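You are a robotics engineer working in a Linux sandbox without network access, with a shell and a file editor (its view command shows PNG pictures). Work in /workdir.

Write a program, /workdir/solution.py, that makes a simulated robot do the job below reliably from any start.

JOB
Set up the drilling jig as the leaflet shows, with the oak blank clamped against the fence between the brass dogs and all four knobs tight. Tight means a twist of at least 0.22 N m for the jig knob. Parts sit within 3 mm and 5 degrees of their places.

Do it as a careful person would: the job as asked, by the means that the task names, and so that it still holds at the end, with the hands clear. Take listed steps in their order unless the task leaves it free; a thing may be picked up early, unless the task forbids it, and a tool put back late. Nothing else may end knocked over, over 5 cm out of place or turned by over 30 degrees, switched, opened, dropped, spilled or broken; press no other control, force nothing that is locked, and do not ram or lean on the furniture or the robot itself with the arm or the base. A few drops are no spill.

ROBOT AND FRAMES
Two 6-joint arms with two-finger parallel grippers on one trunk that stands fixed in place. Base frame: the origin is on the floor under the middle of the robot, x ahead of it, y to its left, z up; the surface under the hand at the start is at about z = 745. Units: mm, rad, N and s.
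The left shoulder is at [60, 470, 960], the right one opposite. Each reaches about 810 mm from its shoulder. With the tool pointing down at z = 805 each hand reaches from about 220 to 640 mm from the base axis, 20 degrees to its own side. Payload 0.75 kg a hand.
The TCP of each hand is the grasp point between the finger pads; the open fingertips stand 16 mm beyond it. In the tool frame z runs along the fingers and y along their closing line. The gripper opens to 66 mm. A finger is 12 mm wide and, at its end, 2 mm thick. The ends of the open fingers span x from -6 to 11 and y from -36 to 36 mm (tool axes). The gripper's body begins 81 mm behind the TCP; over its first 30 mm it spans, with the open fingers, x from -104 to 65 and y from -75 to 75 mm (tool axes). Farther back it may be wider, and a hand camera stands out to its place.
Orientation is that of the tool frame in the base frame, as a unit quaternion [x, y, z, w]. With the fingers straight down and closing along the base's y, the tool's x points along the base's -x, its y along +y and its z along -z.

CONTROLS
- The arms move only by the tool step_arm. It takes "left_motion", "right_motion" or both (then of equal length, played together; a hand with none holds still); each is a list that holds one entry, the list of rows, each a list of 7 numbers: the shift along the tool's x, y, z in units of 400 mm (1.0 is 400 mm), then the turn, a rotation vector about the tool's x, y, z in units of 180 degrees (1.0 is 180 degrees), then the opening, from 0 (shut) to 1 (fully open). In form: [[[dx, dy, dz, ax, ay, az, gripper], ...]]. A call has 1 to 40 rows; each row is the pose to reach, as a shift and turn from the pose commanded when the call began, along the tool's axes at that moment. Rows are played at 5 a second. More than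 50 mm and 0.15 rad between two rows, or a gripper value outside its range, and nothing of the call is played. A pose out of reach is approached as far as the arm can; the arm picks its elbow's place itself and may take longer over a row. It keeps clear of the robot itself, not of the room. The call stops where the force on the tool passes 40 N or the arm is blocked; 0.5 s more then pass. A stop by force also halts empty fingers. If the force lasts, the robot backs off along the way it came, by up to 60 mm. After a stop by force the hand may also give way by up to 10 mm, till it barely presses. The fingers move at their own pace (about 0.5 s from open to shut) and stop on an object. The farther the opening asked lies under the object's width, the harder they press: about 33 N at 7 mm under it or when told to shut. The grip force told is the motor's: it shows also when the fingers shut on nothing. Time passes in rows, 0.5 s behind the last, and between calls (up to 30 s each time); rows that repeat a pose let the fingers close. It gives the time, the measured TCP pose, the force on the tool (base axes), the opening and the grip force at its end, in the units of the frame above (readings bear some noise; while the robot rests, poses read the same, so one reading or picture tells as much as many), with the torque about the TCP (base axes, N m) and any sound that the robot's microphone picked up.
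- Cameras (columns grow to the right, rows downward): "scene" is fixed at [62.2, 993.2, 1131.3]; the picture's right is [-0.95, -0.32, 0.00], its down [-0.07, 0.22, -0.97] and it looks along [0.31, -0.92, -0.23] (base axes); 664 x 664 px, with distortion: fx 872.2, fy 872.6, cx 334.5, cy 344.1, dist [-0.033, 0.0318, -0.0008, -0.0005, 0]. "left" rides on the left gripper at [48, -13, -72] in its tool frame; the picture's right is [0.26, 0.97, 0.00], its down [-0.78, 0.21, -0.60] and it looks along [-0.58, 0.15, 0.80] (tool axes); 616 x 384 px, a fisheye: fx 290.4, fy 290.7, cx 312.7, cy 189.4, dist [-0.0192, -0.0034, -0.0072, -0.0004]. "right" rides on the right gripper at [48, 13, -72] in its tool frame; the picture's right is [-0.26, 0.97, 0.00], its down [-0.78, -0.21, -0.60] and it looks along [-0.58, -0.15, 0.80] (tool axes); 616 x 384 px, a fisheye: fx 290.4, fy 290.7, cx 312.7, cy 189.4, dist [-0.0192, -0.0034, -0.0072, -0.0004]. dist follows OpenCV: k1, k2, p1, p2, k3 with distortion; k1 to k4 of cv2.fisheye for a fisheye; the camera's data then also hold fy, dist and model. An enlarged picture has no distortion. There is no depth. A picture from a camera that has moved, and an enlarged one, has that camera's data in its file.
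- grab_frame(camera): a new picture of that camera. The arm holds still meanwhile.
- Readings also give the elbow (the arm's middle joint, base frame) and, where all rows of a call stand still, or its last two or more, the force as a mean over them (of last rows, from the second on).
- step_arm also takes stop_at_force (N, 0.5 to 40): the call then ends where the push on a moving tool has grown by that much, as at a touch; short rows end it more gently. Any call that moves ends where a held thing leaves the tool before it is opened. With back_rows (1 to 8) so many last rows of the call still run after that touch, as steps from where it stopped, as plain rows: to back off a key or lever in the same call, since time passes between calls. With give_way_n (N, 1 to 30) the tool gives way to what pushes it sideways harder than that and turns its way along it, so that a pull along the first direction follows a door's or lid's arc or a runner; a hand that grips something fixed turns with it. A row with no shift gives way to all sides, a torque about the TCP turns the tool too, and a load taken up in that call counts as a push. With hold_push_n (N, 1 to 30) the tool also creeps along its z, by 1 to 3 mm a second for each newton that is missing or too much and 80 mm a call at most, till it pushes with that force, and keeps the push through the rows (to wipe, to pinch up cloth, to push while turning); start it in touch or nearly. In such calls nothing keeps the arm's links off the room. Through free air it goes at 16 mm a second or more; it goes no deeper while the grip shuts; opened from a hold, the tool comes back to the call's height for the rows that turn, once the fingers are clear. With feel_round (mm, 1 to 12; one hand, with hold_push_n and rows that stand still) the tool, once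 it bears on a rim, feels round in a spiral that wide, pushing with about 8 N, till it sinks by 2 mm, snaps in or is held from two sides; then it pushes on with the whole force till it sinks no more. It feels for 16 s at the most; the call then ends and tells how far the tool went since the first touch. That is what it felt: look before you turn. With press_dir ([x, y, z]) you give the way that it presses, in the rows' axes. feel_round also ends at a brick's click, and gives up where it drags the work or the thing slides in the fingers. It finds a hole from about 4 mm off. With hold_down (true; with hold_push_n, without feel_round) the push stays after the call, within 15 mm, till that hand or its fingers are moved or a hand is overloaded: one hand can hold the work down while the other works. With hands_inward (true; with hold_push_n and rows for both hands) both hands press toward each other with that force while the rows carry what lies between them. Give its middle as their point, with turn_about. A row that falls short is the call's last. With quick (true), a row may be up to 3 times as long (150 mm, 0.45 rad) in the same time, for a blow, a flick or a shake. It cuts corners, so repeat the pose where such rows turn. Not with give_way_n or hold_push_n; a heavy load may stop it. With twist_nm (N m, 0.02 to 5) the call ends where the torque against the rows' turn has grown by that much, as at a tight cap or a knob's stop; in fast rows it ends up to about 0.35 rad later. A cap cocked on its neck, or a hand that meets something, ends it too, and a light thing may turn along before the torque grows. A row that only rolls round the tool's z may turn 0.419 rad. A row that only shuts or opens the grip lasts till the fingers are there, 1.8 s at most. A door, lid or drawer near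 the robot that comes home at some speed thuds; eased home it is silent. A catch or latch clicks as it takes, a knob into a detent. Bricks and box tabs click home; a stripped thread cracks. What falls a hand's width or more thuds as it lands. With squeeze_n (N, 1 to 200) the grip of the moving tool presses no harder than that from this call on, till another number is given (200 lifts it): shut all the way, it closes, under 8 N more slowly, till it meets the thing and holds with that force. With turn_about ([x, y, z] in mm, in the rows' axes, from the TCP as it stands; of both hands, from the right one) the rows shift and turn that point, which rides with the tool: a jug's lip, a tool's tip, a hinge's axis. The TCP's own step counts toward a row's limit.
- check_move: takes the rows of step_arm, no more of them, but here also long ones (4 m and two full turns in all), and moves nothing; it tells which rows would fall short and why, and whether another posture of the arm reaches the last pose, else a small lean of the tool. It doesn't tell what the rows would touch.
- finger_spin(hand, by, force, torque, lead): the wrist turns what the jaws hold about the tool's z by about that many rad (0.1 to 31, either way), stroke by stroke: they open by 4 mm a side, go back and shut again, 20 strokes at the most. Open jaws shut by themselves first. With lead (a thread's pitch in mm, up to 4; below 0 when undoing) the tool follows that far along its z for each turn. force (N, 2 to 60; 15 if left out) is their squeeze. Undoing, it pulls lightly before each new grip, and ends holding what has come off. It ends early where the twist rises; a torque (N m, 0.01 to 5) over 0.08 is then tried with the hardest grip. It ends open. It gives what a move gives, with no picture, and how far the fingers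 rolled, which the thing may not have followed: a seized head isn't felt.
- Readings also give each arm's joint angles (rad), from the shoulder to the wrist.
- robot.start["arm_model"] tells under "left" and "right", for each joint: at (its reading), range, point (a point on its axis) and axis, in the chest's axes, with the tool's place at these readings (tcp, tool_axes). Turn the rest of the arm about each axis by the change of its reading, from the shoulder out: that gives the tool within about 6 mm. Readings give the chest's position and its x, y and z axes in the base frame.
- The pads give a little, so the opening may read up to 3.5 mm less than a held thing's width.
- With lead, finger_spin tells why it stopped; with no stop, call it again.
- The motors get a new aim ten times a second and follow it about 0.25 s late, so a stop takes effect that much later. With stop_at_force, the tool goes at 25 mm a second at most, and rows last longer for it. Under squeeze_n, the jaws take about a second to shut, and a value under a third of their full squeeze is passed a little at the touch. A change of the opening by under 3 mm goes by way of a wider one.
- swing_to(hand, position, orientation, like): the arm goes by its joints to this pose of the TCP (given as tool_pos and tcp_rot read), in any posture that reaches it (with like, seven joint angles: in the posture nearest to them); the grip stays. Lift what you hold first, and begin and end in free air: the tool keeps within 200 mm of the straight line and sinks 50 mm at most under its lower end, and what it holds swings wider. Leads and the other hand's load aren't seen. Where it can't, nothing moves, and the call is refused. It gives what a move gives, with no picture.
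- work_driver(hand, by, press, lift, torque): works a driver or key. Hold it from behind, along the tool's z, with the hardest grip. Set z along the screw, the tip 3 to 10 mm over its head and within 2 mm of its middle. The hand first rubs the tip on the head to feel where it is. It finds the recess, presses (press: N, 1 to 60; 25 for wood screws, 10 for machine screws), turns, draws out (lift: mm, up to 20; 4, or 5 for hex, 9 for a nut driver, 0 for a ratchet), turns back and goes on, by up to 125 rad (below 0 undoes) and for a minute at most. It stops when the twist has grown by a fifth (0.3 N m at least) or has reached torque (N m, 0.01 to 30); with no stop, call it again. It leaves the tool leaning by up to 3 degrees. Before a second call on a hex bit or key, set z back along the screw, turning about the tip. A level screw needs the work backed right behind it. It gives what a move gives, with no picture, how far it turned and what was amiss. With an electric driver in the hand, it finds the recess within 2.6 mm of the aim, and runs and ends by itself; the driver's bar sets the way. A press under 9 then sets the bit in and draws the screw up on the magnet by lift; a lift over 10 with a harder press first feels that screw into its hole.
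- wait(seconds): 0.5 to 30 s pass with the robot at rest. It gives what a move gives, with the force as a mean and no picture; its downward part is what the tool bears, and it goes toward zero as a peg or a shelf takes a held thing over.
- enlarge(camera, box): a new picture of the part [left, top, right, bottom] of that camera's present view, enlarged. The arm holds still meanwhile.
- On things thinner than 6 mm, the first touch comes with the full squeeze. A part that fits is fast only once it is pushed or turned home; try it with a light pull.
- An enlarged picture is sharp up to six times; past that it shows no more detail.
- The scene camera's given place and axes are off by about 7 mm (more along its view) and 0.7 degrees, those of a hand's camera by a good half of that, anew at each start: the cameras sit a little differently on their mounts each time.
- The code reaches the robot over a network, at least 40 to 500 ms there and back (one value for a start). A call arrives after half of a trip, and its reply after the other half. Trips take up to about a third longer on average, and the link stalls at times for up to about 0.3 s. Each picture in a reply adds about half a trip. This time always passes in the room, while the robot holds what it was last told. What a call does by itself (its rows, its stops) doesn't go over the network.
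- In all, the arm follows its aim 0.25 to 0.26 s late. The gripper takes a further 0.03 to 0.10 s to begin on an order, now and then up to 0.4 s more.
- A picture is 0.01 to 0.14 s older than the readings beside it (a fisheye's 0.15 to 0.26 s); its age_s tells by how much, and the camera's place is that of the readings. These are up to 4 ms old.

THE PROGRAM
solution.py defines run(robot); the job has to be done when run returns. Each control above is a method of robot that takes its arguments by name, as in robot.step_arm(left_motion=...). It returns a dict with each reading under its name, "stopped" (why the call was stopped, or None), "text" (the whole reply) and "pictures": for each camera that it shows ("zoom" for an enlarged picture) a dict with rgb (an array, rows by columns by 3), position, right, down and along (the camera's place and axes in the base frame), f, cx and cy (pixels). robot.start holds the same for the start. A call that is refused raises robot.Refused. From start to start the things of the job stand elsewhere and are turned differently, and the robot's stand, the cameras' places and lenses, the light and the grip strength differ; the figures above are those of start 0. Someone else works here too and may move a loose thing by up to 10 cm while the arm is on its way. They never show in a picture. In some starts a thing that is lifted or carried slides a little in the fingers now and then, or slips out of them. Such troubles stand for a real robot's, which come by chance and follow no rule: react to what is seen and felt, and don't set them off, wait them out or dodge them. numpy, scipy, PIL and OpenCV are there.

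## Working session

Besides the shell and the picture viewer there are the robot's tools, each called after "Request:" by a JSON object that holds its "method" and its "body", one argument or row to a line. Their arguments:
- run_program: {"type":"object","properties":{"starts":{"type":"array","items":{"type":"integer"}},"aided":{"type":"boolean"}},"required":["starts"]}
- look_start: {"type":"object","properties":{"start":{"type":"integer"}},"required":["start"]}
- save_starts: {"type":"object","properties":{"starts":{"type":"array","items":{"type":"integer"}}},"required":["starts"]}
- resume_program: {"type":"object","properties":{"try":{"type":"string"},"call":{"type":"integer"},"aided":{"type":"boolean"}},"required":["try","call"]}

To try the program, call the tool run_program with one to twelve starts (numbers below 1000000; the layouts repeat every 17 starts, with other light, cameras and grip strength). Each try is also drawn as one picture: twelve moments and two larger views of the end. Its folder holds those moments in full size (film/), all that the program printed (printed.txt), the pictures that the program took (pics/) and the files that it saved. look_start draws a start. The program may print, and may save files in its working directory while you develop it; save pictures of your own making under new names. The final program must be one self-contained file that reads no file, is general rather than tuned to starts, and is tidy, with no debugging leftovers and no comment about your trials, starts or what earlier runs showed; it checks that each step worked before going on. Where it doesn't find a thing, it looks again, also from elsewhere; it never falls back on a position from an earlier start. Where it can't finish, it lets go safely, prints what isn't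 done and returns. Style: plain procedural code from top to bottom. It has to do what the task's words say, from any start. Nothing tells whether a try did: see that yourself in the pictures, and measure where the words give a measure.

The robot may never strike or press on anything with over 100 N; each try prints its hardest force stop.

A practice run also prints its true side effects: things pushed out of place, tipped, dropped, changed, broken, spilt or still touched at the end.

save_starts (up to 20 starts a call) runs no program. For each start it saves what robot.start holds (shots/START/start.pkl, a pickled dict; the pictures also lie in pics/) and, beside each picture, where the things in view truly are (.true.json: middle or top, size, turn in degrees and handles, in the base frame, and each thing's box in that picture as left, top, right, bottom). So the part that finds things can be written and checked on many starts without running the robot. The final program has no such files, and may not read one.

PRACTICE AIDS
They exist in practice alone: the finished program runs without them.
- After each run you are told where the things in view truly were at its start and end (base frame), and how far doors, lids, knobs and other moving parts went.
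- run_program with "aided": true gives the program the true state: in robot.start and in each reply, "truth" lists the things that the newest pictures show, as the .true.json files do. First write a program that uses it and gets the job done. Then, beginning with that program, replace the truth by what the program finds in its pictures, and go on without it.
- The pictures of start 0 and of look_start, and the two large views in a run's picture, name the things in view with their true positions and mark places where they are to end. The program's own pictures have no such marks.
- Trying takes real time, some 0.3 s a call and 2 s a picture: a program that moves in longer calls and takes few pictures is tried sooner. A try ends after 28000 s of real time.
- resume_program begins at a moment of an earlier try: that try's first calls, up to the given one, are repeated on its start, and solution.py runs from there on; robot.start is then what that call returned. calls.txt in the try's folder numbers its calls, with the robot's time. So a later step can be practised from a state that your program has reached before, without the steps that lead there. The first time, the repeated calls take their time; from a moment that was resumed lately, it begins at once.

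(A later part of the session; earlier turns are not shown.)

```bash
cd /workdir; cat src/devtail.py; cat src/p8.py
```

```text
import contextlib, pickle, time, traceback
np.set_printoptions(suppress=True, linewidth=220, precision=1)
class Budget(Exception): pass
class Proxy:
    def __init__(s,robot,n=0): s.r=robot; s.start=robot.start; s.Refused=robot.Refused; s.n=n; s.log=[]; s.limit=n+200; s.truth=None
    def __getattr__(s,name):
        f=getattr(s.r,name)
        def g(**kw):
            if s.n>s.limit: s.limit+=60; raise Budget()
            t=time.time(); before={h:a['command'].copy() for h,a in ARMS.items()}; r=f(**kw); s.n+=1
            s.log.append(dict(before=before,kw=kw,n=s.n,name=name,dt=time.time()-t,rows=len((kw.get('left_motion') or kw.get('right_motion') or [[]])[0]),r={k:v for k,v in r.items() if k not in('pictures','truth')}) if name!='grab_frame' else dict(s.log[-1] if s.log else dict(r={}),n=s.n,name=name,rows=0,before=before,dt=time.time()-t))
            odd=' | '.join(l for l in r['text'].split('\n') if not l.startswith(('left','right','chest','time','stops so far'))) if name=='step_arm' else ''
            if r.get('stopped') or odd: print('#',s.n,'STOPPED' if r.get('stopped') else 'NOTE',r.get('stopped'),odd[:200])
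            s.truth=r.get('truth')
            return r
        return g
def keep_state(k):
    W={a:b for a,b in WORLD.items() if a not in('robot','log')}; pickle.dump((WORLD['robot'].n,W,ARMS,PARTS),open(f'state{k}.pkl','wb')); dump()
def dump():
    pickle.dump(list(WORLD.get('log',[])),open('views.pkl','wb')); pickle.dump(WORLD['robot'].log,open('calls.pkl','wb'))
class Log(list):
    def append(s,e):
        t,v,k,f=e
        if 'packed' not in v: v['packed']=dict(v,rgb=cv2.imencode('.jpg',v['rgb'],[cv2.IMWRITE_JPEG_QUALITY,97,cv2.IMWRITE_JPEG_SAMPLING_FACTOR,cv2.IMWRITE_JPEG_SAMPLING_FACTOR_444])[1],clear=np.packbits(v['clear']),open=np.packbits(v['open']),call=WORLD['robot'].n) if 'rgb' in v else {}
        list.append(s,(t,v['packed'],k,dict(f,others=things())))
    def __iadd__(s,L):
        for e in L: s.append(e)
        return s
job=run
import os
START=int(os.getcwd().split('start')[-1]) if 'start' in os.getcwd() else -1
SKIP={}; BUDGET=420; FAILS=[]; MAXFAIL=1
DROPPING=False; TIGHTEN=True; ARMED=[]; RNG=np.random.default_rng(START+1)
DROPS=[*RNG.choice([2,3,13,14],2,False),*RNG.choice([4,5,15,16],2,False),*RNG.choice([0,1,6,7,8,9,10,11,12],2,False)]
NAMES={'insert':'insert','fence':'fence','blank':'blank','dog':'dog','post':'post','arm':'clamp arm','washer':'washer','knob':'knob'}
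real_look,real_send,real_approach,real_tighten,real_look_for=look,send,approach,tighten,look_for
SEEN={}
def look(h):
    v=real_look(h); L=WORLD['robot'].truth
    if L:
        L=L if isinstance(L,list) else L.get('things',L); v['truth']=L
        for t in L: SEEN[t['name'],tuple(np.round(t['centre']))]=t
    return v
def look_for(kind,last=None):
    SEEN.clear(); t=time.time(); n=WORLD['robot'].n; ok=real_look_for(kind,last)
    known=[middle_of(kind,p['pose']) for p in PARTS if p['kind']==kind and p['pose'] is not None and (p['home'] is not None or not p['failed'])]
    print('LOOKED',kind,ok,'last',last is not None and last[:3,3],'calls',WORLD['robot'].n-n,'%.0fs'%(time.time()-t),'truth',[(np.round(t['centre']).tolist(),t.get('tilt')) for t in SEEN.values() if NAMES[kind] in t['name'] and 'strip' not in t['name'] and all(length(k-t['centre'])>12 for k in known)])
    return ok
def approach(plan,seat_of):
    if ARMED==['step']: ARMED[:]=['now']
    return real_approach(plan,seat_of)
def send(h,commands,openings=None,**o):
    if ARMED==['now'] and len(commands)>4 and ARMS[h]['held']:
        ARMED.clear(); k=int(RNG.integers(1,len(commands)-2)); part=ARMS[h]['held']
        real_send(h,commands[:k+2],[0]*k+[min(66,part['width']+6)]*2); print('DROPPED',part['kind'],held_pose(h)[:3,3],'in plate',apply(inv(WORLD['plate']['pose']),held_pose(h)[:3,3]))
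        return dict(real_send(h,[commands[k+1]]*4,0),stopped='dev drop')
    return real_send(h,commands,openings,**o)
def tighten(part,home): return real_tighten(part,home) if TIGHTEN else True
real_step=do_step
def do_step(kind,home):
    k=[i for i,s in enumerate(STEPS) if s[0]==kind and length(home[:3,3]-s[2][:3,3])<1][0]; rb=WORLD['robot']
    if k in SKIP.get(START,()): return
    rb.limit=rb.n+BUDGET+200*(kind=='knob' and TIGHTEN); ARMED[:]=['step']*(DROPPING and k in DROPS)
    try: real_step(kind,home)
    except (Budget,GaveUp) as e:
        print('STEP FAILED',k,kind,repr(e)); FAILS.append(k); rb.limit=rb.n+80
        if len(FAILS)>=MAXFAIL: raise GaveUp('dev abort')
        for h,arm in ARMS.items():
            if arm['held']: put_back(h)
            elif not arm['parked']: set_fingers(h,max(arm['width'],arm['opening'])+10,squeeze_n=200); withdraw(h)
    rb.limit=rb.n+80
def run(robot):
    t0=time.time(); rb=Proxy(robot)
    with open('out.txt','w',buffering=1) as f, contextlib.redirect_stdout(f):
        try: job(rb)
        except Exception: traceback.print_exc(file=f)
        dump(); print('fails',FAILS,'calls',rb.n,'real %d'%(time.time()-t0))
    print(''.join(open('out.txt').readlines()[-2:])[:300])


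# ---------------------------------------------------------------- the job

# the leaflet's steps in order: part, its name and its home, from its place (mm) and heading (degrees) on the plate
STEPS = [(kind, f'{side} {name}'.strip(), pose((x, sign * y, z), rot(yaw * DEG * Z)))
         for kind, name, (x, y, z), yaw in [('insert', 'square insert', (29, 0, 12), 0), ('fence', 'fence', (70, 0, 30), 90),
                                            ('washer', 'fence washer', (70, 120, 66), 0), ('knob', 'fence knob', (70, 120, 68), 0),
                                            ('dog', 'brass dog', (30, 90.2, 12), 0), ('blank', 'oak blank', (31, 0, 30), 90),
                                            ('post', 'heel post', (-70, 55, 12), 0), ('arm', 'clamp arm', (-22, 55, 48), 0),
                                            ('washer', 'clamp washer', (-22, 55, 62), 0), ('knob', 'clamp knob', (-22, 55, 64), 0)]
         for side, sign in ([('left', 1), ('right', -1)] if y else [('', 0)])]


def find_plate(views):
    """Find the plate in the first pictures, or else from other places high over the table."""
    places = [('right', -250, 0.2), ('right', -60, 0.3), ('right', -450, 0.2), ('left', 100, 0.3), ('left', 300, 0.2)]
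    while views or places:
        if not views:
            h, y, tilt = places.pop(0)
            travel(h, hand_pose([360, y, 1000], 0, tilt))
            views.append(look(h))
        view = views.pop(0)
        found = search_plate(view)
        if found:
            WORLD['plate']['pose'] = found['pose']
            add_sighting(view, found)
            solve_errors()
            return view['hand']
    raise GaveUp('the plate is not to be seen')


def get_bearings(robot):
    """Find the plate, calibrate both arms on it and find the loose parts."""
    WORLD.update(plate=new_part('plate'), mat=np.array([[200.0, -800], [750, 800]]), refuted=[])
    PARTS.extend(new_part(kind) for kind, count in STOCK.items() for _ in range(count))
    views = [make_view(h, robot.start['pictures'][h]) for h in ('right', 'left')]
    for h, arm in ARMS.items():
        resync(h, arm['command'])
    first = find_plate(views)
    WORLD['mat'] = WORLD['plate']['pose'][:2, 3] + [-50, 0] + np.array([-MAT_HALF, MAT_HALF])
    close = [view for h in sorted(ARMS, key=lambda h: h != first) for view in calibrate(h, 9)]
    views = first_survey()
    for view in close + views:
        aim_view(view)
    for h in ARMS:
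        learn_tint(h, [view for view in close + views if view['hand'] == h])
    measure_mat(views)
    bounds = WORLD['mat'] + [[-90], [90]]
    if not locate(STOCK, views, bounds, 0.6):
        views += second_survey()
        locate(STOCK, views, bounds, 0.53)
    add_strips()
    WORLD['log'] += [('survey', view, 'plate', WORLD['plate'].copy()) for view in close + views]  # dev


def next_plan(kind, parts, home):
    """The best plan to bring one of the loose parts to a home, or None. Parts on that home's side come first."""
    plate = WORLD['plate']['pose']
    goal = plate @ shifted(home, FITS[kind]['free'])
    best, plans = np.inf, [None]
    for aside, part in sorted(((abs(p['pose'][1, 3] - plate[1, 3] - 2.5 * home[1, 3]) / 250, p) for p in parts), key=lambda option: option[0]):
        if aside + EASY / 2 < best:
            plan = plan_for(part, goal)
            if plan['cost'] + aside < best:
                best = plan['cost'] + aside
                plans.append(plan)
    return plans[-1]


def put_back(h):
    """Lift the held part clear and return it to where it was taken from."""
    part = ARMS[h]['held']
    move_to(h, shifted(true_pose(h), 40 * Z), 6.0, free=False)
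    if holding(h):
        set_down(h, part['last'], part['last'])
    elif ARMS[h]['width'] > 0.8:
        shed(h)
    else:
        lose(part, held_pose(h))


def mount(part, home, found):
    """Note that a part is at its home; a knob keeps its height and heading on the thread."""
    knob = part['kind'] == 'knob'
    part.update(home=pose([*home[:2, 3], found[2, 3]], rot(heading(found) * Z)) if knob else home, free=FREE_RUN)
    move_plate(WORLD['plate']['pose'])


def settle(h, part, home):
    """Check a part that lies at or near its home, and push or press it the rest of the way; says whether it is home."""
    kind, place = part['kind'], inv(WORLD['plate']['pose']) @ part['pose']
    home = min(variants(kind, home), key=lambda V: length(gap(V, place)[3:]))
    place = shifted(home, [place[0, 3] - home[0, 3], 0, 0] if kind == 'blank' else 7.5 * Z * (kind == 'knob'))
    for attempt in range(6):
        found = check_at(h, part, place)
        if found is None:
            lose(part, part['pose'])
            return False
        plate, T = WORLD['plate']['pose'], found['pose']
        if kind == 'insert':
            T = shifted(home, 8 * Z * (found['match'] < 0.9))
        part['pose'], miss = plate @ T, gap(home, T)
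        if kind == 'blank':
            miss[0] = min(miss[0], 0.0)
            short = 80 * abs(miss[5]) - miss[0]
            if short < 1.6 + 0.3 * attempt or miss[2] > 3 or attempt == 5:
                break
            h, place = shove(part, plate[:3, 0], MAT + 38, short + 5 + 2 * attempt), home
        elif kind in PRESS_POINTS:
            points = np.array(PRESS_POINTS[kind])
            proud = (apply(T, points) - apply(home, points))[:, 2]
            k = attempt % 5 if kind == 'insert' else proud.argmax()
            if (proud[k] < 1.6 + 0.4 * attempt and (attempt or kind != 'insert')) or length(miss[:2]) > 5 or attempt == 5:
                break
            h = press(part, apply(part['pose'], points[k]), proud[k])
        else:
            break
    if length(miss[:2]) > 3 or miss[2] > {'knob': 12, 'washer': 5}.get(kind, 3) or (kind == 'knob' and miss[2] < 3.5):
        return False
    mount(part, home, T)
    return True


def lies_near(part, home):
    """Whether a loose part lies where a push or a press may bring it home."""
    kind, place = part['kind'], inv(WORLD['plate']['pose']) @ part['pose']
    miss = min((gap(V, place) for V in variants(kind, home)), key=lambda d: length(d[3:]))
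    if kind == 'blank':
        return -26 < miss[0] < 3 and abs(miss[1]) < 2.5 and length(miss[3:]) < 0.15
    return kind != 'knob' and length(miss[:2]) < 4 and length(miss[3:]) < 0.2


def stays_in(plan):
    """Whether a part that did not go in as planned is best let go at its place: it has slipped out
    of the fingers right over it, has tipped in them after entering, or sticks when gently lifted."""
    h, kind = plan['hand'], plan['part']['kind']
    start, miss = true_pose(h), gap(plan['target'], held_pose(h))
    if length(miss[:2]) > 12 or miss[2] > 80:
        return False
    if not holding(h):
        return kind != 'knob' and (ARMS[h]['width'] < 0.8 or miss[2] < FITS[kind]['stages'][0][0] - 2)
    move_to(h, shifted(start, 12 * Z), 4.0, free=False)
    if true_pose(h)[2, 3] > start[2, 3] + 4.5:
        return False
    move_to(h, start, 4.0, free=False)
    return True


def stage(plan):
    """Carry a part to the place from which it is to be taken anew."""
    if pick(plan):
        set_down(plan['hand'], plan['target'], plan['lands'])
        plan['part']['staged'] += 1
        plan['part']['failed'].remove(plan['key'])


def install(kind, home):
    """Bring one part of a kind to its home on the plate, trying again whenever a step fails; returns the part.
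    One that has slipped away before is used first, since it may lie in the way of others."""
    for attempt in range(18):
        for part in missing(kind):
            if 'last' in part:
                look_for(kind, part.pop('last'))
        for part in loose(kind):
            if lies_near(part, home) and attempt % 2 and settle(busy_hand(), part, home):
                return part
        strays = [part for part in loose(kind) if part['failed']]
        if any(len(part['pushes']) < 3 and not holds_at(kind, part['pose'], clearance_maps(things(part))) and nudge(part) for part in strays):
            continue
        plan = next_plan(kind, strays, home) or next_plan(kind, loose(kind), home)
        if plan is None and ((missing(kind) and look_for(kind)) or any(nudge(part) for part in loose(kind))):
            continue
        if plan is None:
            raise GaveUp('it is not to be seen, or no hand can take it to its place')
        h, part = plan['hand'], plan['part']
        if len(part['failed']) > 1 and plan['cost'] > 9 + 4 * len(part['pushes']) + 6 * (kind == 'washer' or 'lands' in plan) and nudge(part):
            continue
        print('==', kind, home[:3, 3], h, 'cost %.1f' % plan['cost'], 'staged' * ('lands' in plan), 'call', WORLD['robot'].n, WORLD['robot'].log[-1]['r'].get('time_s'))  # dev
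        if 'lands' in plan:
            stage(plan)
        elif pick(plan) and not put_in(plan) and not stays_in(plan):
            put_back(h)
        elif ARMS[h]['held']:
            let_go(h)
            part['pose'] = plan['target'] if part['pose'] is None else part['pose']
            if settle(h, part, home):
                return part
    raise GaveUp('it did not go in')


def fetch_early():
    """Move the parts that the growing jig would shield to places where they stay within reach."""
    homes = [(kind, WORLD['plate']['pose'] @ home) for kind, _, home in STEPS]
    for kind in ('dog', 'blank', 'post', 'arm', 'knob'):
        last = max(k for k, step in enumerate(STEPS) if step[0] == kind)
        for part in loose(kind):
            later = clearance_maps(things(part) + homes[:last])
            sources, shielded = (holds_at(kind, part['pose'], maps) for maps in (clearance_maps(things(part)), later))
            if effort(kind, shielded) > max(effort(kind, sources) + 1.5, EASY):
                plan = staging_plan(part, sources, seats(kind, homes[last][1], later), later)
                if plan['cost'] < np.inf:
                    stage(plan)


def do_step(kind, home):
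    """Put a part in; a knob is also screwed tight, and put on anew if it has come off."""
    if kind == 'knob' and not any(part['kind'] == 'knob' and part['home'][0, 3] < 0 for part in mounted()):
        for blank in [part for part in mounted() if part['kind'] == 'blank']:
            views_of([blank['pose'][:3, 3]], 200, 0.0, 15)
            if not settle(busy_hand(), blank, blank['home']):
                raise GaveUp('the blank has left its place')
    part = None
    for _ in range(5):
        part = part or install(kind, home)
        if kind == 'fence':
            overview(busy_hand())
        if kind != 'knob' or tighten(part, home):
            return
        if check_at(busy_hand(), part, part['home']) is None:
            lose(part, part['pose'])
            part = None
    raise GaveUp('it did not come tight')


def run(robot):
    begin(robot)
    WORLD['log'] = Log()  # dev
    steps = list(STEPS)
    try:
        get_bearings(robot)
        fetch_early()
        while steps:
            keep_state(len(STEPS) - len(steps))  # dev
            do_step(steps[0][0], steps[0][2])
            steps.pop(0)
        print('The jig is set up.')
    except (GaveUp, robot.Refused) as reason:
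        print(f'Stopped at the {steps[0][1]}: {reason}. Not done: {", ".join(step[1] for step in steps)}.')
    for h, arm in ARMS.items():
        if arm['held']:
            put_back(h)
        park(h)
```

```bash
cd /workdir; cat src/p1.py src/p2.py
```

```text
"""Sets up the drilling jig. Lengths are in mm and angles in rad unless a name says degrees.

The hand cameras find the plate, which also serves as the target on which both arms are
calibrated. Each part is then found, grasped, measured in the hand, put in and checked.
"""
from itertools import product

import cv2
import numpy as np
from scipy.spatial.transform import Rotation

X, Y, Z = np.eye(3)
DEG = np.pi / 180
TABLE, MAT = 745.0, 756.0

SHOULDER = {'left': np.array([60.0, 470.0, 959.9]), 'right': np.array([60.0, -470.0, 959.9])}
SIGN = {'left': np.array([-1.0, 1, 1, -1, 1, -1]), 'right': np.ones(6)}
UPPER, BEND, FORE, HAND = 305.86, 0.1957, 300.1, 199.7
JOINTS = [0, 1, 3, 4, 5, 6]
LOW = np.array([-3.05, -1.81, 0.50, -3.05, 0.15, -3.05]) + 0.03
HIGH = np.array([3.05, 1.22, 3.10, 3.05, 2.19, 3.05]) - 0.03
LENS = np.array([48.5, 0.0, -73.0])
FULL_OPENING = 66.0

WORLD = {}
ARMS = {}
PARTS = []


class GaveUp(Exception):
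    """The job cannot go on."""


# ---------------------------------------------------------------- geometry

def rot(w):
    return cv2.Rodrigues(np.asarray(w, float))[0]


def turn_of(R):
    return Rotation.from_matrix(R).as_rotvec()


def pose(p=(0, 0, 0), R=None):
    T = np.eye(4)
    T[:3, 3] = p
    if R is not None:
        T[:3, :3] = R
    return T


def spin(angle, axis=Z):
    return pose(R=rot(angle * axis))


def inv(T):
    return pose(-T[:3, :3].T @ T[:3, 3], T[:3, :3].T)


def apply(T, points):
    return np.asarray(points, float) @ T[:3, :3].T + T[:3, 3]


def twist(d):
    return pose(d[:3], rot(d[3:]))


def gap(A, B):
    """Shift and turn that take pose A to pose B, in base axes."""
    return np.r_[B[:3, 3] - A[:3, 3], turn_of(B[:3, :3] @ A[:3, :3].T)]


def shifted(T, d):
    return pose(d) @ T


def heading(T):
    return np.arctan2(T[1, 0], T[0, 0])


def length(v):
    return float(np.linalg.norm(v))


def wrap(angle, period=2 * np.pi):
    return (angle + period / 2) % period - period / 2


def hand_pose(p, yaw=0.0, tilt=0.0, roll=0.0):
    """The camera looks towards yaw; with tilt the fingers lean that way too."""
    return pose(p, rot(yaw * Z) @ rot((np.pi - tilt) * Y) @ rot(roll * X))


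# ---------------------------------------------------------------- arm model

def chain(h, q, jacobian=False):
    base = rot(q[0] * Z)
    fore = base @ rot((q[1] + q[2]) * Y)
    rolled = fore @ rot(q[3] * Z)
    R = rolled @ rot(q[4] * Y) @ rot(q[5] * Z)
    elbow = SHOULDER[h] + UPPER * base @ rot((q[1] + BEND) * Y)[:, 2]
    wrist = elbow + FORE * fore[:, 2]
    T = pose(wrist + HAND * R[:, 2], R)
    if not jacobian:
        return T
    axes = np.array([Z, base[:, 1], base[:, 1], fore[:, 2], rolled[:, 1], R[:, 2]])
    points = np.array([SHOULDER[h], SHOULDER[h], elbow, wrist, wrist, wrist])
    return T, np.vstack([np.cross(axes, T[:3, 3] - points).T, axes.T])


def about(point, d):
    return pose(point) @ twist(d) @ pose(-point)


def set_errors(h, errors):
    """Errors of an arm: six joint offsets, the place of its base and the mount of its camera."""
    ARMS[h].update(errors=errors, base=about(SHOULDER[h], errors[6:12]), mount=about(LENS, errors[12:]))


def true_pose(h, q=None):
    arm = ARMS[h]
    return arm['base'] @ chain(h, (arm['q'] if q is None else q) + arm['errors'][:6])


def joints_for(h, T, slack=0.0):
    """Joint readings at which the tool truly is at T, or None where the arm does not reach."""
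    arm = ARMS[h]
    T = inv(arm['base']) @ T
    w = T[:3, 3] - HAND * T[:3, 2] - SHOULDER[h]
    cosine = (w @ w - UPPER ** 2 - FORE ** 2) / (2 * UPPER * FORE)
    if abs(cosine) >= 1:
        return None
    fold = np.arccos(cosine)
    swing = np.arctan2(w[1], w[0])
    pitch = np.arctan2(np.hypot(w[0], w[1]), w[2]) - np.arctan2(FORE * np.sin(fold), UPPER + FORE * cosine)
    M = (rot(swing * Z) @ rot((pitch + fold) * Y)).T @ T[:3, :3]
    q = np.array([swing, pitch - BEND, fold + BEND, np.arctan2(M[1, 2], M[0, 2]),
                  np.arccos(np.clip(M[2, 2], -1, 1)), np.arctan2(M[2, 1], -M[2, 0])]) - arm['errors'][:6]
    return q if np.all(q > LOW + slack) and np.all(q < HIGH - slack) else None


# ---------------------------------------------------------------- motion

def note(reply):
    """Keep the readings; the tool's finer position sharpens the rounded joint angles."""
    weight = np.r_[[25.0] * 3, [1200.0] * 3]
    for h, arm in ARMS.items():
        q = np.array(reply[h + '_joint angles'])[JOINTS] * SIGN[h]
        read = pose(reply[h + '_tool_pos'], Rotation.from_quat(reply[h + '_tcp_rot']).as_matrix())
        T, J = chain(h, q, True)
        J = J * weight[:, None]
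        arm['q'] = q + np.linalg.solve(J.T @ J + np.eye(6) / 0.0006 ** 2, J.T @ (gap(T, read) * weight))
        arm['width'] = reply[h + '_gripper_width']
    return reply


def begin(robot):
    WORLD.clear()
    PARTS.clear()
    WORLD['robot'] = robot
    for h in SHOULDER:
        ARMS[h] = dict(command=np.array(robot.start['arm_model'][h]['at'])[JOINTS] * SIGN[h],
                       opening=FULL_OPENING, held=None, parked=False, adrift=False, sightings=[],
                       lag=np.array([[0, -15, -8, 0, 0, 0], [4, 12, 5, 2, 2, 3]]).T / 1000.0,
                       doubt=np.diag([3, 8, 5, 2, 2, 2, 2, 4, 3, 1, 1, 2]) ** 2 / 1e6)
        set_errors(h, np.zeros(18))
    note(robot.start)


def send(h, commands, openings=None, **options):
    """Play joint commands, one a row; steps too long for a row are divided."""
    arm = ARMS[h]
    openings = np.broadcast_to(arm['opening'] if openings is None else openings, len(commands))
    steps, last, before = [], arm['command'], chain(h, arm['command'])
    for q, opening in zip(commands, openings):
        after = chain(h, q)
        d = gap(before, after)
        rolls_only = np.abs(q - last)[:5].max() < 1e-9
        count = int(max(length(d[:3]) / 44, length(d[3:]) / (0.4 if rolls_only else 0.14))) + 1
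        steps += [(last + (q - last) * (k + 1) / count, opening) for k in range(count)]
        last, before = q, after
    for first in range(0, len(steps), 40):
        origin, rows = inv(chain(h, arm['command'])), []
        for q, opening in steps[first:first + 40]:
            D = origin @ chain(h, q)
            rows.append(np.r_[D[:3, 3] / 400, turn_of(D[:3, :3]) / np.pi, opening / FULL_OPENING].tolist())
        reply = note(WORLD['robot'].step_arm(**{h + '_motion': [rows]}, **options))
        arm.update(command=q, opening=float(opening))
        if reply['stopped']:
            resync(h, arm['q'] + arm['lag'][:, 0])
            break
    return reply


def learn_lag(h, way, travelled):
    """Track each joint's sag and its friction band from how far it stays behind its command.
    Near full reach the arm's own aim is slack along the reach, which tells nothing of either."""
    arm, moved, loaded = ARMS[h], np.flatnonzero(way), np.array([0, 1, 1, 0, 0, 0])
    slack = np.array([0, -0.5, 1, 0, -0.5, 0]) * 0.004 / np.sin((arm['q'][2] - BEND) / 2)
    noise = (np.eye(6) * 0.003 ** 2 + np.outer(slack, slack))[np.ix_(moved, moved)]
    doubt = arm['doubt'] + np.diag(np.r_[0.0002 + (0.0006 + 0.003 * loaded) * travelled, 0.0001 + 0.0007 * loaded * travelled] ** 2)
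    H, state = np.hstack([np.eye(6), np.diag(way)])[moved], arm['lag'].T.ravel()
    gain = doubt @ H.T @ np.linalg.inv(H @ doubt @ H.T + noise)
    state = state + gain @ ((arm['command'] - arm['q'])[moved] - H @ state)
    arm.update(lag=np.c_[state[:6], np.clip(state[6:], 0.0015, 0.03)], doubt=doubt - gain @ H @ doubt)


def lead(h, start, targets, pace):
    """Commands that take the joints through the targets, each leading by its friction band."""
    commands, way = [], np.zeros(6)
    for q in targets:
        way = np.where(np.abs(q - start) > 0.0005, np.sign(q - start), 0)
        d = gap(chain(h, start), chain(h, q))
        count = int(max(length(d[:3]), length(d[3:]) * 260, np.abs(q - start).max() * 130) / pace) + 1
        ahead = ARMS[h]['lag'][:, 0] + way * ARMS[h]['lag'][:, 1]
        commands += [start + (q - start) * (k + 1) / count + ahead for k in range(count)]
        start = q
    return commands, way


def drive(h, targets, pace=35.0, opening=None, free=True, rest=1):
    """Move through joint targets at about pace mm a row. Free: nothing is touched on the way."""
    start = ARMS[h]['q']
    commands, way = lead(h, start, targets, pace)
    reply = send(h, commands + commands[-1:] * rest, opening)
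    if free and not reply['stopped']:
        moved = ARMS[h]['q'] - (targets[-2] if len(targets) > 1 else start)
        learn_lag(h, way * (way * moved > 0.0004), min(1.0, length(ARMS[h]['q'] - start)))
    return reply


def resync(h, q):
    """Go to joint angles by an absolute order, after which the commanded pose is known exactly."""
    T, robot = chain(h, q), WORLD['robot']
    ARMS[h].update(command=q, adrift=False)
    try:
        note(robot.swing_to(hand=h, position=T[:3, 3].tolist(), like=np.insert(q * SIGN[h], 2, 0).tolist(),
                            orientation=Rotation.from_matrix(T[:3, :3]).as_quat().tolist()))
    except robot.Refused as refusal:
        print('  refused', refusal)  # dev
        ARMS[h]['adrift'] = True


# ---------------------------------------------------------------- shapes
# A part's frame lies in the middle of its underside, x along its length. An edge point is a
# row of: position, direction, the normals of its two faces and the way out of the part.

def edge_line(a, b, first, second, out, step):
    a, b = np.array(a, float), np.array(b, float)
    count = max(3, int(length(b - a) / step))
    points = a + (np.arange(count)[:, None] + 0.5) / count * (b - a)
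    return np.hstack([points, np.tile(np.r_[(b - a) / length(b - a), first, second, out], (count, 1))])


def edge_ring(centre, radius, face=Z, hole=False, count=20):
    angles = np.arange(count) * 2 * np.pi / count
    radial = np.c_[np.cos(angles), np.sin(angles), 0 * angles]
    faces = np.tile(face, (count, 1))
    rest = (0 * radial, -radial) if hole else (radial, radial + faces)
    return np.hstack([centre + radius * radial, np.cross(Z, radial), faces, *rest])


def edge_box(half_x, half_y, height, step):
    half, rows = np.array([half_x, half_y, height / 2]), []
    for k in range(3):
        i, j = (k + 1) % 3, (k + 2) % 3
        along = np.eye(3)[k] * (half[k] - 1)
        for first in (np.eye(3)[i], -np.eye(3)[i]):
            for second in (np.eye(3)[j], -np.eye(3)[j]):
                middle = height / 2 * Z + (first + second) * (half - 0.15)
                rows.append(edge_line(middle - along, middle + along, first, second, first + second, step))
    return np.vstack(rows)


def edge_rim(centre, half_x, half_y, step, hole):
    corners = np.array(centre) + np.array([[-1, -1, 0], [1, -1, 0], [1, 1, 0], [-1, 1, 0]]) * [half_x, half_y, 0]
    return np.vstack([edge_line(corners[k], corners[(k + 1) % 4], Z, *((0 * Z, -out) if hole else (out, out)), step)
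                      for k, out in enumerate((-Y, X, Y, -X))])


def edge_holes(places, radius, height):
    return [edge_ring(np.array([x, 0, z]), radius, face, True, 12) for x in places for z, face in ((height, Z), (0, -Z))]


def knob_outline(z, face):
    angles = np.arange(48) * np.pi / 24
    radius = 18.6 + 2.3 * np.cos(6 * angles)
    points = np.c_[radius * np.cos(angles), radius * np.sin(angles), 0 * angles + z]
    along = np.roll(points, -1, 0) - np.roll(points, 1, 0)
    along /= np.linalg.norm(along, axis=1)[:, None]
    out = np.cross(along, Z)
    return np.hstack([points, along, np.tile(face, (48, 1)), out, out])


STUDS = [(70, -120, 79), (70, 120, 79), (-22, -55, 75), (-22, 55, 75)]

# edges; rods (x, y, radius, bottom, top) whose outline depends on the view;
# solids (x, y, half length, half width or 0 if round, bottom, top); period of the part's symmetry
SHAPES = {
    'plate': dict(edges=np.vstack([edge_rim((0, 0, 30), 99.85, 149.85, 7, False), edge_rim((29, 0, 30), 25.6, 25.6, 4, True)]
                                  + [edge_ring(np.array([x, side * y, 30]), radius, Z, True)
                                     for x, y, radius in ((30, 90.2, 9.9), (-70, 55, 8.45)) for side in (-1, 1)]),
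                  rods=[(x, y, 4, 33, top - 2) for x, y, top in STUDS],
                  solids=[(0, 0, 100, 150, 0, 30)] + [(x, y, 4, 0, 30, top) for x, y, top in STUDS],
                  period=2 * np.pi),
    'strip': dict(edges=edge_box(50, 4, 8, 4), rods=[], solids=[(0, 0, 50, 4, 0, 8)], period=np.pi),
    'insert': dict(edges=edge_box(25, 25, 18, 3), rods=[], solids=[(0, 0, 25, 25, 0, 18)], period=np.pi / 2),
    'inlay': dict(edges=edge_rim((0, 0, 18), 25.6, 25.6, 3, False), rods=[], solids=[(0, 0, 25, 25, 0, 18)], period=np.pi / 2),
    'fence': dict(edges=np.vstack([edge_box(150, 14, 36, 6)] + edge_holes((-120, 120), 4.9, 36)), rods=[],
                  solids=[(0, 0, 150, 14, 0, 36)], period=np.pi),
    'blank': dict(edges=edge_box(80, 25, 18, 4), rods=[], solids=[(0, 0, 80, 25, 0, 18)], period=np.pi),
    'arm': dict(edges=np.vstack([edge_box(60, 12, 14, 4)] + edge_holes((0, -48), 5.1, 14)), rods=[],
                solids=[(0, 0, 60, 12, 0, 14)], period=2 * np.pi),
    'dog': dict(edges=np.vstack([edge_ring(39.6 * Z, 9.1, count=28), edge_ring(0.4 * Z, 9.1, -Z)]), rods=[(0, 0, 9.5, 3, 37)],
                solids=[(0, 0, 9.5, 0, 0, 40)], period=0),
    'post': dict(edges=np.vstack([edge_ring(36 * Z, 7.9), edge_ring(0.3 * Z, 7.8, -Z), edge_ring(43.6 * Z, 4.2, count=10)]),
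                 rods=[(0, 0, 8, 2, 34), (0, 0, 4.4, 37, 43)], solids=[(0, 0, 8, 0, 0, 36), (0, 0, 4.4, 0, 36, 45)], period=0),
    'washer': dict(edges=np.vstack([edge_ring(2 * Z, 12, count=32), edge_ring(0 * Z, 12, -Z, count=32)] + edge_holes((0,), 4.5, 2)),
                   rods=[], solids=[(0, 0, 12, 0, 0, 2)], period=0),
    'knob': dict(edges=np.vstack([knob_outline(21.6, Z), knob_outline(12.5, -Z), edge_ring(23 * Z, 5.8, Z, True, 24),
                                  edge_ring(23 * Z, 4.2, Z, True, 16), edge_ring(0 * Z, 10.5, -Z)]),
                 rods=[(0, 0, 10.5, 1, 9)], solids=[(0, 0, 10.5, 0, 0, 12), (0, 0, 20.5, 0, 12, 23)], period=np.pi / 3),
}

# cross-sections of a finger in the tool frame: z, least x, greatest x, inner and outer y beyond half the opening
FINGER = np.array([[16, -2.5, 7.8, 0, 2], [0, -9.5, 12, 0.5, 10], [-27, -21, 19, 3, 23],
                   [-41, -27, 28, 4, 28], [-62, -27, 28, 4, 28]], float)


def outline(kind, eye):
    """The edge points of a part that face an eye (in the part's frame), and which are on its silhouette."""
    rows = [SHAPES[kind]['edges']]
    for x, y, radius, bottom, top in SHAPES[kind]['rods']:
        towards = np.array([eye[0] - x, eye[1] - y, 0])
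        if length(towards) > radius + 1:
            for side in (-1, 1):
                out = rot(side * np.arccos(radius / length(towards)) * Z) @ towards / length(towards)
                foot = np.array([x, y, 0]) + radius * out
                rows.append(edge_line(foot + bottom * Z, foot + top * Z, towards / length(towards), 0 * Z, out, 3.0))
< truncated 4 characters >rows = np.vstack(rows)
    sight = eye - rows[:, :3]
    sight /= np.linalg.norm(sight, axis=1)[:, None]
    first, second = (sight * rows[:, 6:9]).sum(1), (sight * rows[:, 9:12]).sum(1)
    rim = np.minimum(first, second) <= 0
    seen = (np.maximum(first, second) > 0) & (rim | (np.minimum(first, second) > 0.2)) & (np.abs((sight * rows[:, 3:6]).sum(1)) < 0.96)
    if kind == 'knob':
        at_grip = rows[:, :2] + sight[:, :2] * ((14 - rows[:, 2:3]) / np.maximum(sight[:, 2:], 0.05))
        seen &= (rows[:, 2] > 12) | (np.linalg.norm(at_grip, axis=1) > 20)
        seen &= (rows[:, 2] < 22.5) | (sight[:, 2] > 0.3)
    return rows[seen], rim[seen] | (kind == 'plate')


def shadowed(points, eye, things):
    """Which points the eye cannot see behind the solids of the given (kind, pose) pairs."""
    hidden = np.zeros(len(points), bool)
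    for kind, T in things:
        local = inv(T)
        origin = apply(local, eye)
        ray = apply(local, points) - origin + 1e-9
        for x, y, half_x, half_y, bottom, top in SHAPES[kind]['solids']:
            reach = np.array([half_x, half_y or half_x]) + 0.7
            a = (np.r_[[x, y] - reach, bottom + 0.4] - origin) / ray
            b = (np.r_[[x, y] + reach, top - 0.4] - origin) / ray
            enter, leave = np.minimum(a, b).max(1), np.maximum(a, b).min(1)
            hidden |= (enter < leave) & (enter < 0.99) & (leave > 0)
    return hidden


# ---------------------------------------------------------------- pictures

def project(view, points):
    Q = apply(inv(view['camera']), points)
    radius = np.hypot(Q[..., 0], Q[..., 1]) + 1e-9
    angle = np.arctan2(radius, Q[..., 2])
    square, k = np.minimum(angle * angle, 1.5), view['dist']
    scale = angle * (1 + square * (k[0] + square * (k[1] + square * (k[2] + square * k[3])))) / radius
    return np.stack([Q[..., 0] * scale * view['f'] + view['cx'], Q[..., 1] * scale * view['fy'] + view['cy']], -1)


def sample(image, uv, outside=0):
    uv = np.asarray(uv, np.float32)
    if uv.ndim == 2:
        return sample(image, uv[None], outside)[0]
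    return cv2.remap(image, uv[..., 0], uv[..., 1], cv2.INTER_LINEAR, borderValue=outside)


def aim_view(view):
    view['tool'] = true_pose(view['hand'], view['q'])
    view['camera'] = view['tool'] @ ARMS[view['hand']]['mount'] @ ARMS[view['hand']]['lens']


def past_fingers(view):
    mask = cv2.erode((cv2.blur(view['rgb'].max(2), (5, 5)) > 6).astype(np.uint8), np.ones((9, 9), np.uint8))
    for side in (-1, 1):
        corners = [project(view, apply(view['tool'], [[x, side * (view['width'] / 2 + y), z + 0.7]
                                                     for x in (x0 - 1, x1 + 1) for y in (y0 - 0.8, y1 + 1)]))
                   for z, x0, x1, y0, y1 in FINGER]
        for pair in zip(corners, corners[1:]):
            cv2.fillConvexPoly(mask, cv2.convexHull(np.round(np.vstack(pair)).astype(np.int32)), 0)
    return mask


def make_view(h, picture):
    """A picture with its camera's calibrated pose and a mask of the pixels that show the room."""
    arm = ARMS[h]
    view = {key: picture[key] for key in ('rgb', 'f', 'fy', 'cx', 'cy', 'dist')}
    axes = Rotation.from_matrix(np.array([picture['right'], picture['down'], picture['along']]).T).as_matrix()
    T, J = chain(h, arm['q'], True)
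    lens = arm.setdefault('lens', inv(T) @ pose(picture['position'], axes))
    crept = gap(T, pose(picture['position'], axes) @ inv(lens))
    arm['q'] = arm['q'] + np.linalg.solve(J, crept)
    view.update(hand=h, q=arm['q'], width=arm['width'], still=length(crept[:3]) < 1.0)
    aim_view(view)
    dark = (cv2.GaussianBlur(view['rgb'], (0, 0), 1).max(2) < 66).astype(np.uint8)
    labels = cv2.connectedComponents(cv2.morphologyEx(dark, cv2.MORPH_OPEN, np.ones((3, 3), np.uint8)))[1]
    border = np.unique(np.r_[labels[-1], labels[:, 0], labels[:, -1]])
    blocked = np.isin(labels, border[border > 0]).astype(np.uint8)
    view['clear'] = 1 - cv2.dilate(blocked, np.ones((7, 7), np.uint8))
    view['open'] = past_fingers(view)
    return view


def look(h):
    """A picture from one hand; it is taken again if the arm was still creeping."""
    for _ in range(2):
        view = make_view(h, WORLD['robot'].grab_frame(camera=h)['pictures'][h])
        if view['still']:
            break
    return view


def ramp(value, zero, one):
    return np.clip((value - zero) / (one - zero), 0, 1)


def likeness(view, kind):
    """For each pixel, from 0 to 1, how well its colour, taken relative to the mat's, suits a kind of
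    thing. Where the red is overexposed, the warmth is guessed from the other two colours."""
    image = cv2.GaussianBlur(view['rgb'], (0, 0), 0.8).astype(np.float32)
    if kind == 'plate':
        pale = image.min(2)
        return ramp(pale / np.percentile(pale[view['clear'] > 0], 88), 0.66, 0.86).astype(np.float32)
    red, green, blue = np.log(image / ARMS[view['hand']]['tint'] + 0.03).transpose(2, 0, 1)
    light, warm, yellow = (red + green + blue) / 3, red - green, green - blue
    warm = np.where(image[..., 0] > 248, np.maximum(warm, np.minimum(0.8 * yellow, 0.3)), warm)
    crimson, brass = ramp(warm - yellow, 0.35, 0.65), ramp(yellow - 0.5 * warm, 0.3, 0.5)
    oak = ramp(yellow, 0.1, 0.18) * ramp(warm, 0.08, 0.16) * ramp(warm, 0.46, 0.38) * (1 - brass)
    return {'mat': lambda: ramp(np.hypot(warm, yellow), 0.11, 0.06) * ramp(np.abs(light), 0.55, 0.4),
            'arm': lambda: crimson,
            'dog': lambda: brass,
            'post': lambda: ramp(-warm - yellow, 0.35, 0.7),
            'fence': lambda: ramp(warm, 0.26, 0.37) * (1 - crimson) * (1 - brass),
            'knob': lambda: ramp(-light, 0.35, 0.65) * ramp(np.hypot(warm - 0.08, yellow), 0.3, 0.18),
            'washer': lambda: ramp(warm - yellow, 0.04, 0.1) * ramp(np.abs(warm + yellow), 0.17, 0.09) * ramp(light, -0.6, -0.4),
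            }.get(kind, lambda: oak)().astype(np.float32)


def mask_for(view, kind):
    """Knobs and washers can look as dark as the fingers, so they go by the fingers' known shape."""
    return view['open' if kind in ('knob', 'washer') else 'clear']


def edge_offsets(image, mask, uv, normal, reach, signed):
    """How far along its normal each edge point lies from the nearest strong edge of the picture,
    whether there is one, and how much brighter its inner side is (from -1 to 1)."""
    steps = np.arange(-reach - 1.5, reach + 1.51, 0.5)
    line = uv[:, None] + steps[None, :, None] * normal[:, None]
    along = np.c_[-normal[:, 1], normal[:, 0]][:, None]
    profile = (sample(image, line - along) + sample(image, line) + sample(image, line + along)) / 3
    change = profile[:, :-4] - profile[:, 4:]
    strength = np.maximum(change, 0) * 60 if signed else np.linalg.norm(change, axis=2) / 2
    middle, steps = strength[:, 1:-1], steps[3:-3]
    peak = (middle >= strength[:, :-2]) & (middle > strength[:, 2:]) & (sample(mask, line[:, 3:-3]) > 0)
    score = peak * np.minimum(middle, 40) * np.exp(-(steps / reach) ** 2)
    best, rows = score.argmax(1), np.arange(len(uv))
    a, b, c = (strength[rows, best + k] for k in range(3))
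    glare = 0 * b if signed else np.tanh(change[rows, best + 1].mean(1) / 60)
    return steps[best] + 0.25 * (a - c) / np.minimum(a - 2 * b + c, -1e-6), (score.max(1) > 0) & (b > 5), glare


def edge_terms(kind, member, T, view, image, reach, others):
    """Offsets of the edges of a part, which sits at member in the frame T, in one view; and their derivatives
    by a twist in that frame and by glare, which widens whatever is bright. A grey image is a colour's likeness."""
    eye = view['camera'][:3, 3]
    rows, rim = outline(kind, apply(inv(T @ member), eye))
    rows = rows[rim] if image.ndim == 2 else rows
    rows = rows @ np.kron(np.eye(5), member[:3, :3].T) + np.r_[member[:3, 3], np.zeros(12)]
    points = apply(T, rows[:, :3])
    uv = project(view, points)
    mask = mask_for(view, kind)
    keep = (sample(mask, uv) > 0) & (uv.min(1) > 3) & np.all(uv < np.array(mask.shape[::-1]) - 4, 1)
    keep &= ~shadowed(points, eye, [other for other in others if other[0] != kind or kind != 'fence'])
    if not keep.any():
        return np.zeros((0, 7)), np.zeros(0), np.zeros(0, bool), len(rows)
    total, rows, points, uv = len(rows), rows[keep], points[keep], uv[keep]
    slope = np.stack([(project(view, points + 0.1 * T[:3, k]) - uv) / 0.1 for k in range(3)], 2)
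    along, out = (np.einsum('nij,nj->ni', slope, rows[:, k:k + 3]) for k in (3, 12))
    normal = np.c_[-along[:, 1], along[:, 0]] / (np.linalg.norm(along, axis=1)[:, None] + 1e-9)
    normal *= np.where((normal * out).sum(1) < 0, -1, 1)[:, None]
    pull = np.einsum('ni,nij->nj', normal, slope)
    offsets, found, glare = edge_offsets(image, mask, uv, normal, reach, image.ndim == 2)
    return np.c_[pull, np.cross(rows[:, :3], pull), glare], offsets, found, total


def fit(kind, start, views, spread, reaches, others=(), frame=None, by_colour=0, riders=()):
    """Fit a part's edges to the views. Spread: how far (mm, degrees) it may lie from the start, in
    the axes of frame (the base's by default). The first by_colour rounds use the colour's outline.
    Riders: kinds and places of parts that are fixed to it."""
    axes = start[:3, :3] if frame is None else frame[:3, :3].T @ start[:3, :3]
    root = np.diag([0, 0, 0, 0, 0, 0, 1 / 0.4])
    root[:6, :6] = np.kron(np.eye(2), axes) / (np.array(spread) * [1, 1, 1, DEG, DEG, DEG])[:, None]
    prior, T = root.T @ root, start
    images = [likeness(view, kind) for view in views] if by_colour else None
    for k, reach in enumerate(reaches):
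        if k == by_colour:
            images = [view['rgb'].astype(np.float32) for view in views]
        terms = [edge_terms(*member, T, view, image, reach, others)
                 for view, image in zip(views, images) for member in [(kind, pose()), *riders]]
        J, offsets, found = (np.concatenate([term[n] for term in terms]) for n in range(3))
        away = inv(start) @ T
        away, d = np.r_[away[:3, 3], turn_of(away[:3, :3]), 0], np.zeros(7)
        for width in (1.0, 0.5, 0.3, 0.25, 0.25):
            weight = found / (1 + ((offsets - J @ d) / (width * reach)) ** 2) ** 2 / (0.3 * reach) ** 2
            information = J.T @ (J * weight[:, None]) + prior
            d = np.linalg.solve(information, J.T @ (weight * offsets) - prior @ away)
        T = T @ twist(d[:6])
    good = int((found & (np.abs(offsets - J @ d) < 0.9)).sum())
    return dict(pose=T, good=good, match=good / max(len(found), 1), seen=len(found) / max(sum(t[3] for t in terms), 1),
                covariance=np.linalg.inv(information)[:6, :6], glare=d[6])


def from_above(views, kind, z, low, high, cell):
    """A map of the colour's likeness on the level z, averaged over the views, and how often each cell is seen."""
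    xs, ys = np.meshgrid(np.arange(low[0], high[0], cell), np.arange(low[1], high[1], cell))
    points = np.stack([xs, ys, 0 * xs + z], -1)
    total, count = np.zeros(xs.shape, np.float32), np.zeros(xs.shape, np.float32)
    for view in views:
        uv = project(view, points)
        sight = view['camera'][:3, 3] - points
        weight = sample(mask_for(view, kind), uv) * (sight[..., 2] / np.linalg.norm(sight, axis=2)) ** 4
        total += weight * sample(likeness(view, kind), uv)
        count += weight
    return total / np.maximum(count, 1e-6), count


def ring_map(views, z, low, high, cell):
    """A map of how well the edges round each place on the level z form a washer's rim and hole, in the best view.
    Bare steel mirrors its surroundings, so its colour tells little."""
    xs, ys = np.meshgrid(np.arange(low[0], high[0], cell), np.arange(low[1], high[1], cell))
    points, best = np.stack([xs, ys, 0 * xs + z], -1), np.zeros(xs.shape, np.float32)
    steps = np.arange(-12, 13) * cell
    offsets = steps + 1j * steps[:, None] + 1e-9
    ring = sum(share * np.exp(-(np.abs(offsets) - radius) ** 2) for radius, share in ((12, 1.0), (4.5, 0.7)))
    kernel = ring / ring.sum() * (offsets / np.abs(offsets)) ** 2
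    for view in views:
        uv = project(view, points)
        image = sample(np.log(view['rgb'].astype(np.float32) + 20), uv)
        slope = ((cv2.Sobel(image, -1, 1, 0) + 1j * cv2.Sobel(image, -1, 0, 1)) ** 2).sum(2) * sample(view['open'], uv)
        slope /= np.abs(slope) + 0.3
        score = cv2.filter2D(slope.real, -1, kernel.real) + cv2.filter2D(slope.imag, -1, kernel.imag)
        sight = view['camera'][:3, 3] - points
        best = np.maximum(best, score * ramp(sight[..., 2] / np.linalg.norm(sight, axis=2), 0.4, 0.85))
    return best.astype(np.float32)


def footprint(half_x, half_y, yaw, cell, rim):
    """A kernel that averages over a rectangle (or disc) and subtracts the mean of a rim around it."""
    size = int((np.hypot(half_x, half_y) + 1.5 * rim) / cell) + 1
    xs, ys = np.meshgrid(*[np.arange(-size, size + 1) * cell] * 2)
    u, v = xs * np.cos(yaw) + ys * np.sin(yaw), ys * np.cos(yaw) - xs * np.sin(yaw)
    beyond = np.maximum(np.abs(u) - half_x, np.abs(v) - half_y) if half_y else np.hypot(u, v) - half_x
    inside, around = (beyond < 0) & (beyond > -2 * rim), (beyond > 0.2 * rim) & (beyond < 1.2 * rim)
    return (inside / inside.sum() - 0.7 * around / around.sum()).astype(np.float32)


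def peaks(image, half_x, half_y, yaws, low, cell, rim, most, least):
    """The best places (score, x, y, yaw) for a footprint in a map."""
    scores = np.array([cv2.filter2D(image, -1, footprint(half_x, half_y, yaw, cell, rim), borderType=cv2.BORDER_CONSTANT)
                       for yaw in yaws])
    best, found = scores.max(0), []
    while len(found) < most and best.max() > least:
        row, column = np.unravel_index(best.argmax(), best.shape)
        found.append((float(best[row, column]), low[0] + column * cell, low[1] + row * cell, yaws[scores[:, row, column].argmax()]))
        cv2.circle(best, (int(column), int(row)), int(max(0.6 * half_x, 20) / cell), -1.0, -1)
    return found


def search_plate(view, others=()):
    """Find the plate anywhere in a view, also with a camera that is some degrees off."""
    low, high = (250, -650), (800, 350)
    pale, count = from_above([view], 'plate', MAT + 30, low, high, 5)
    pale = np.where(count > 0.02, pale, 0.5).astype(np.float32)
    fits = []
    for _, x, y, yaw in peaks(pale, 100, 150, np.arange(-36, 37, 6) * DEG, low, 5, 22, 4, 0.2):
        for dx, dy in ((0, 0), (15, 0), (-15, 0), (30, 0), (-30, 0), (0, 20), (0, -20)):
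            start = pose([x + dx, y + dy, MAT], rot(yaw * Z))
            fits.append(fit('plate', start, [view], (40, 40, 20, 4, 4, 8), (24, 18, 14, 10, 7, 5, 4, 3, 2, 2), others, by_colour=5))
            if fits[-1]['match'] > 0.7 and fits[-1]['good'] > 120:
                return fits[-1]
    best = max(fits, key=lambda f: f['good'], default=None)
    return best if best and best['match'] > 0.55 and best['good'] > 70 else None
```

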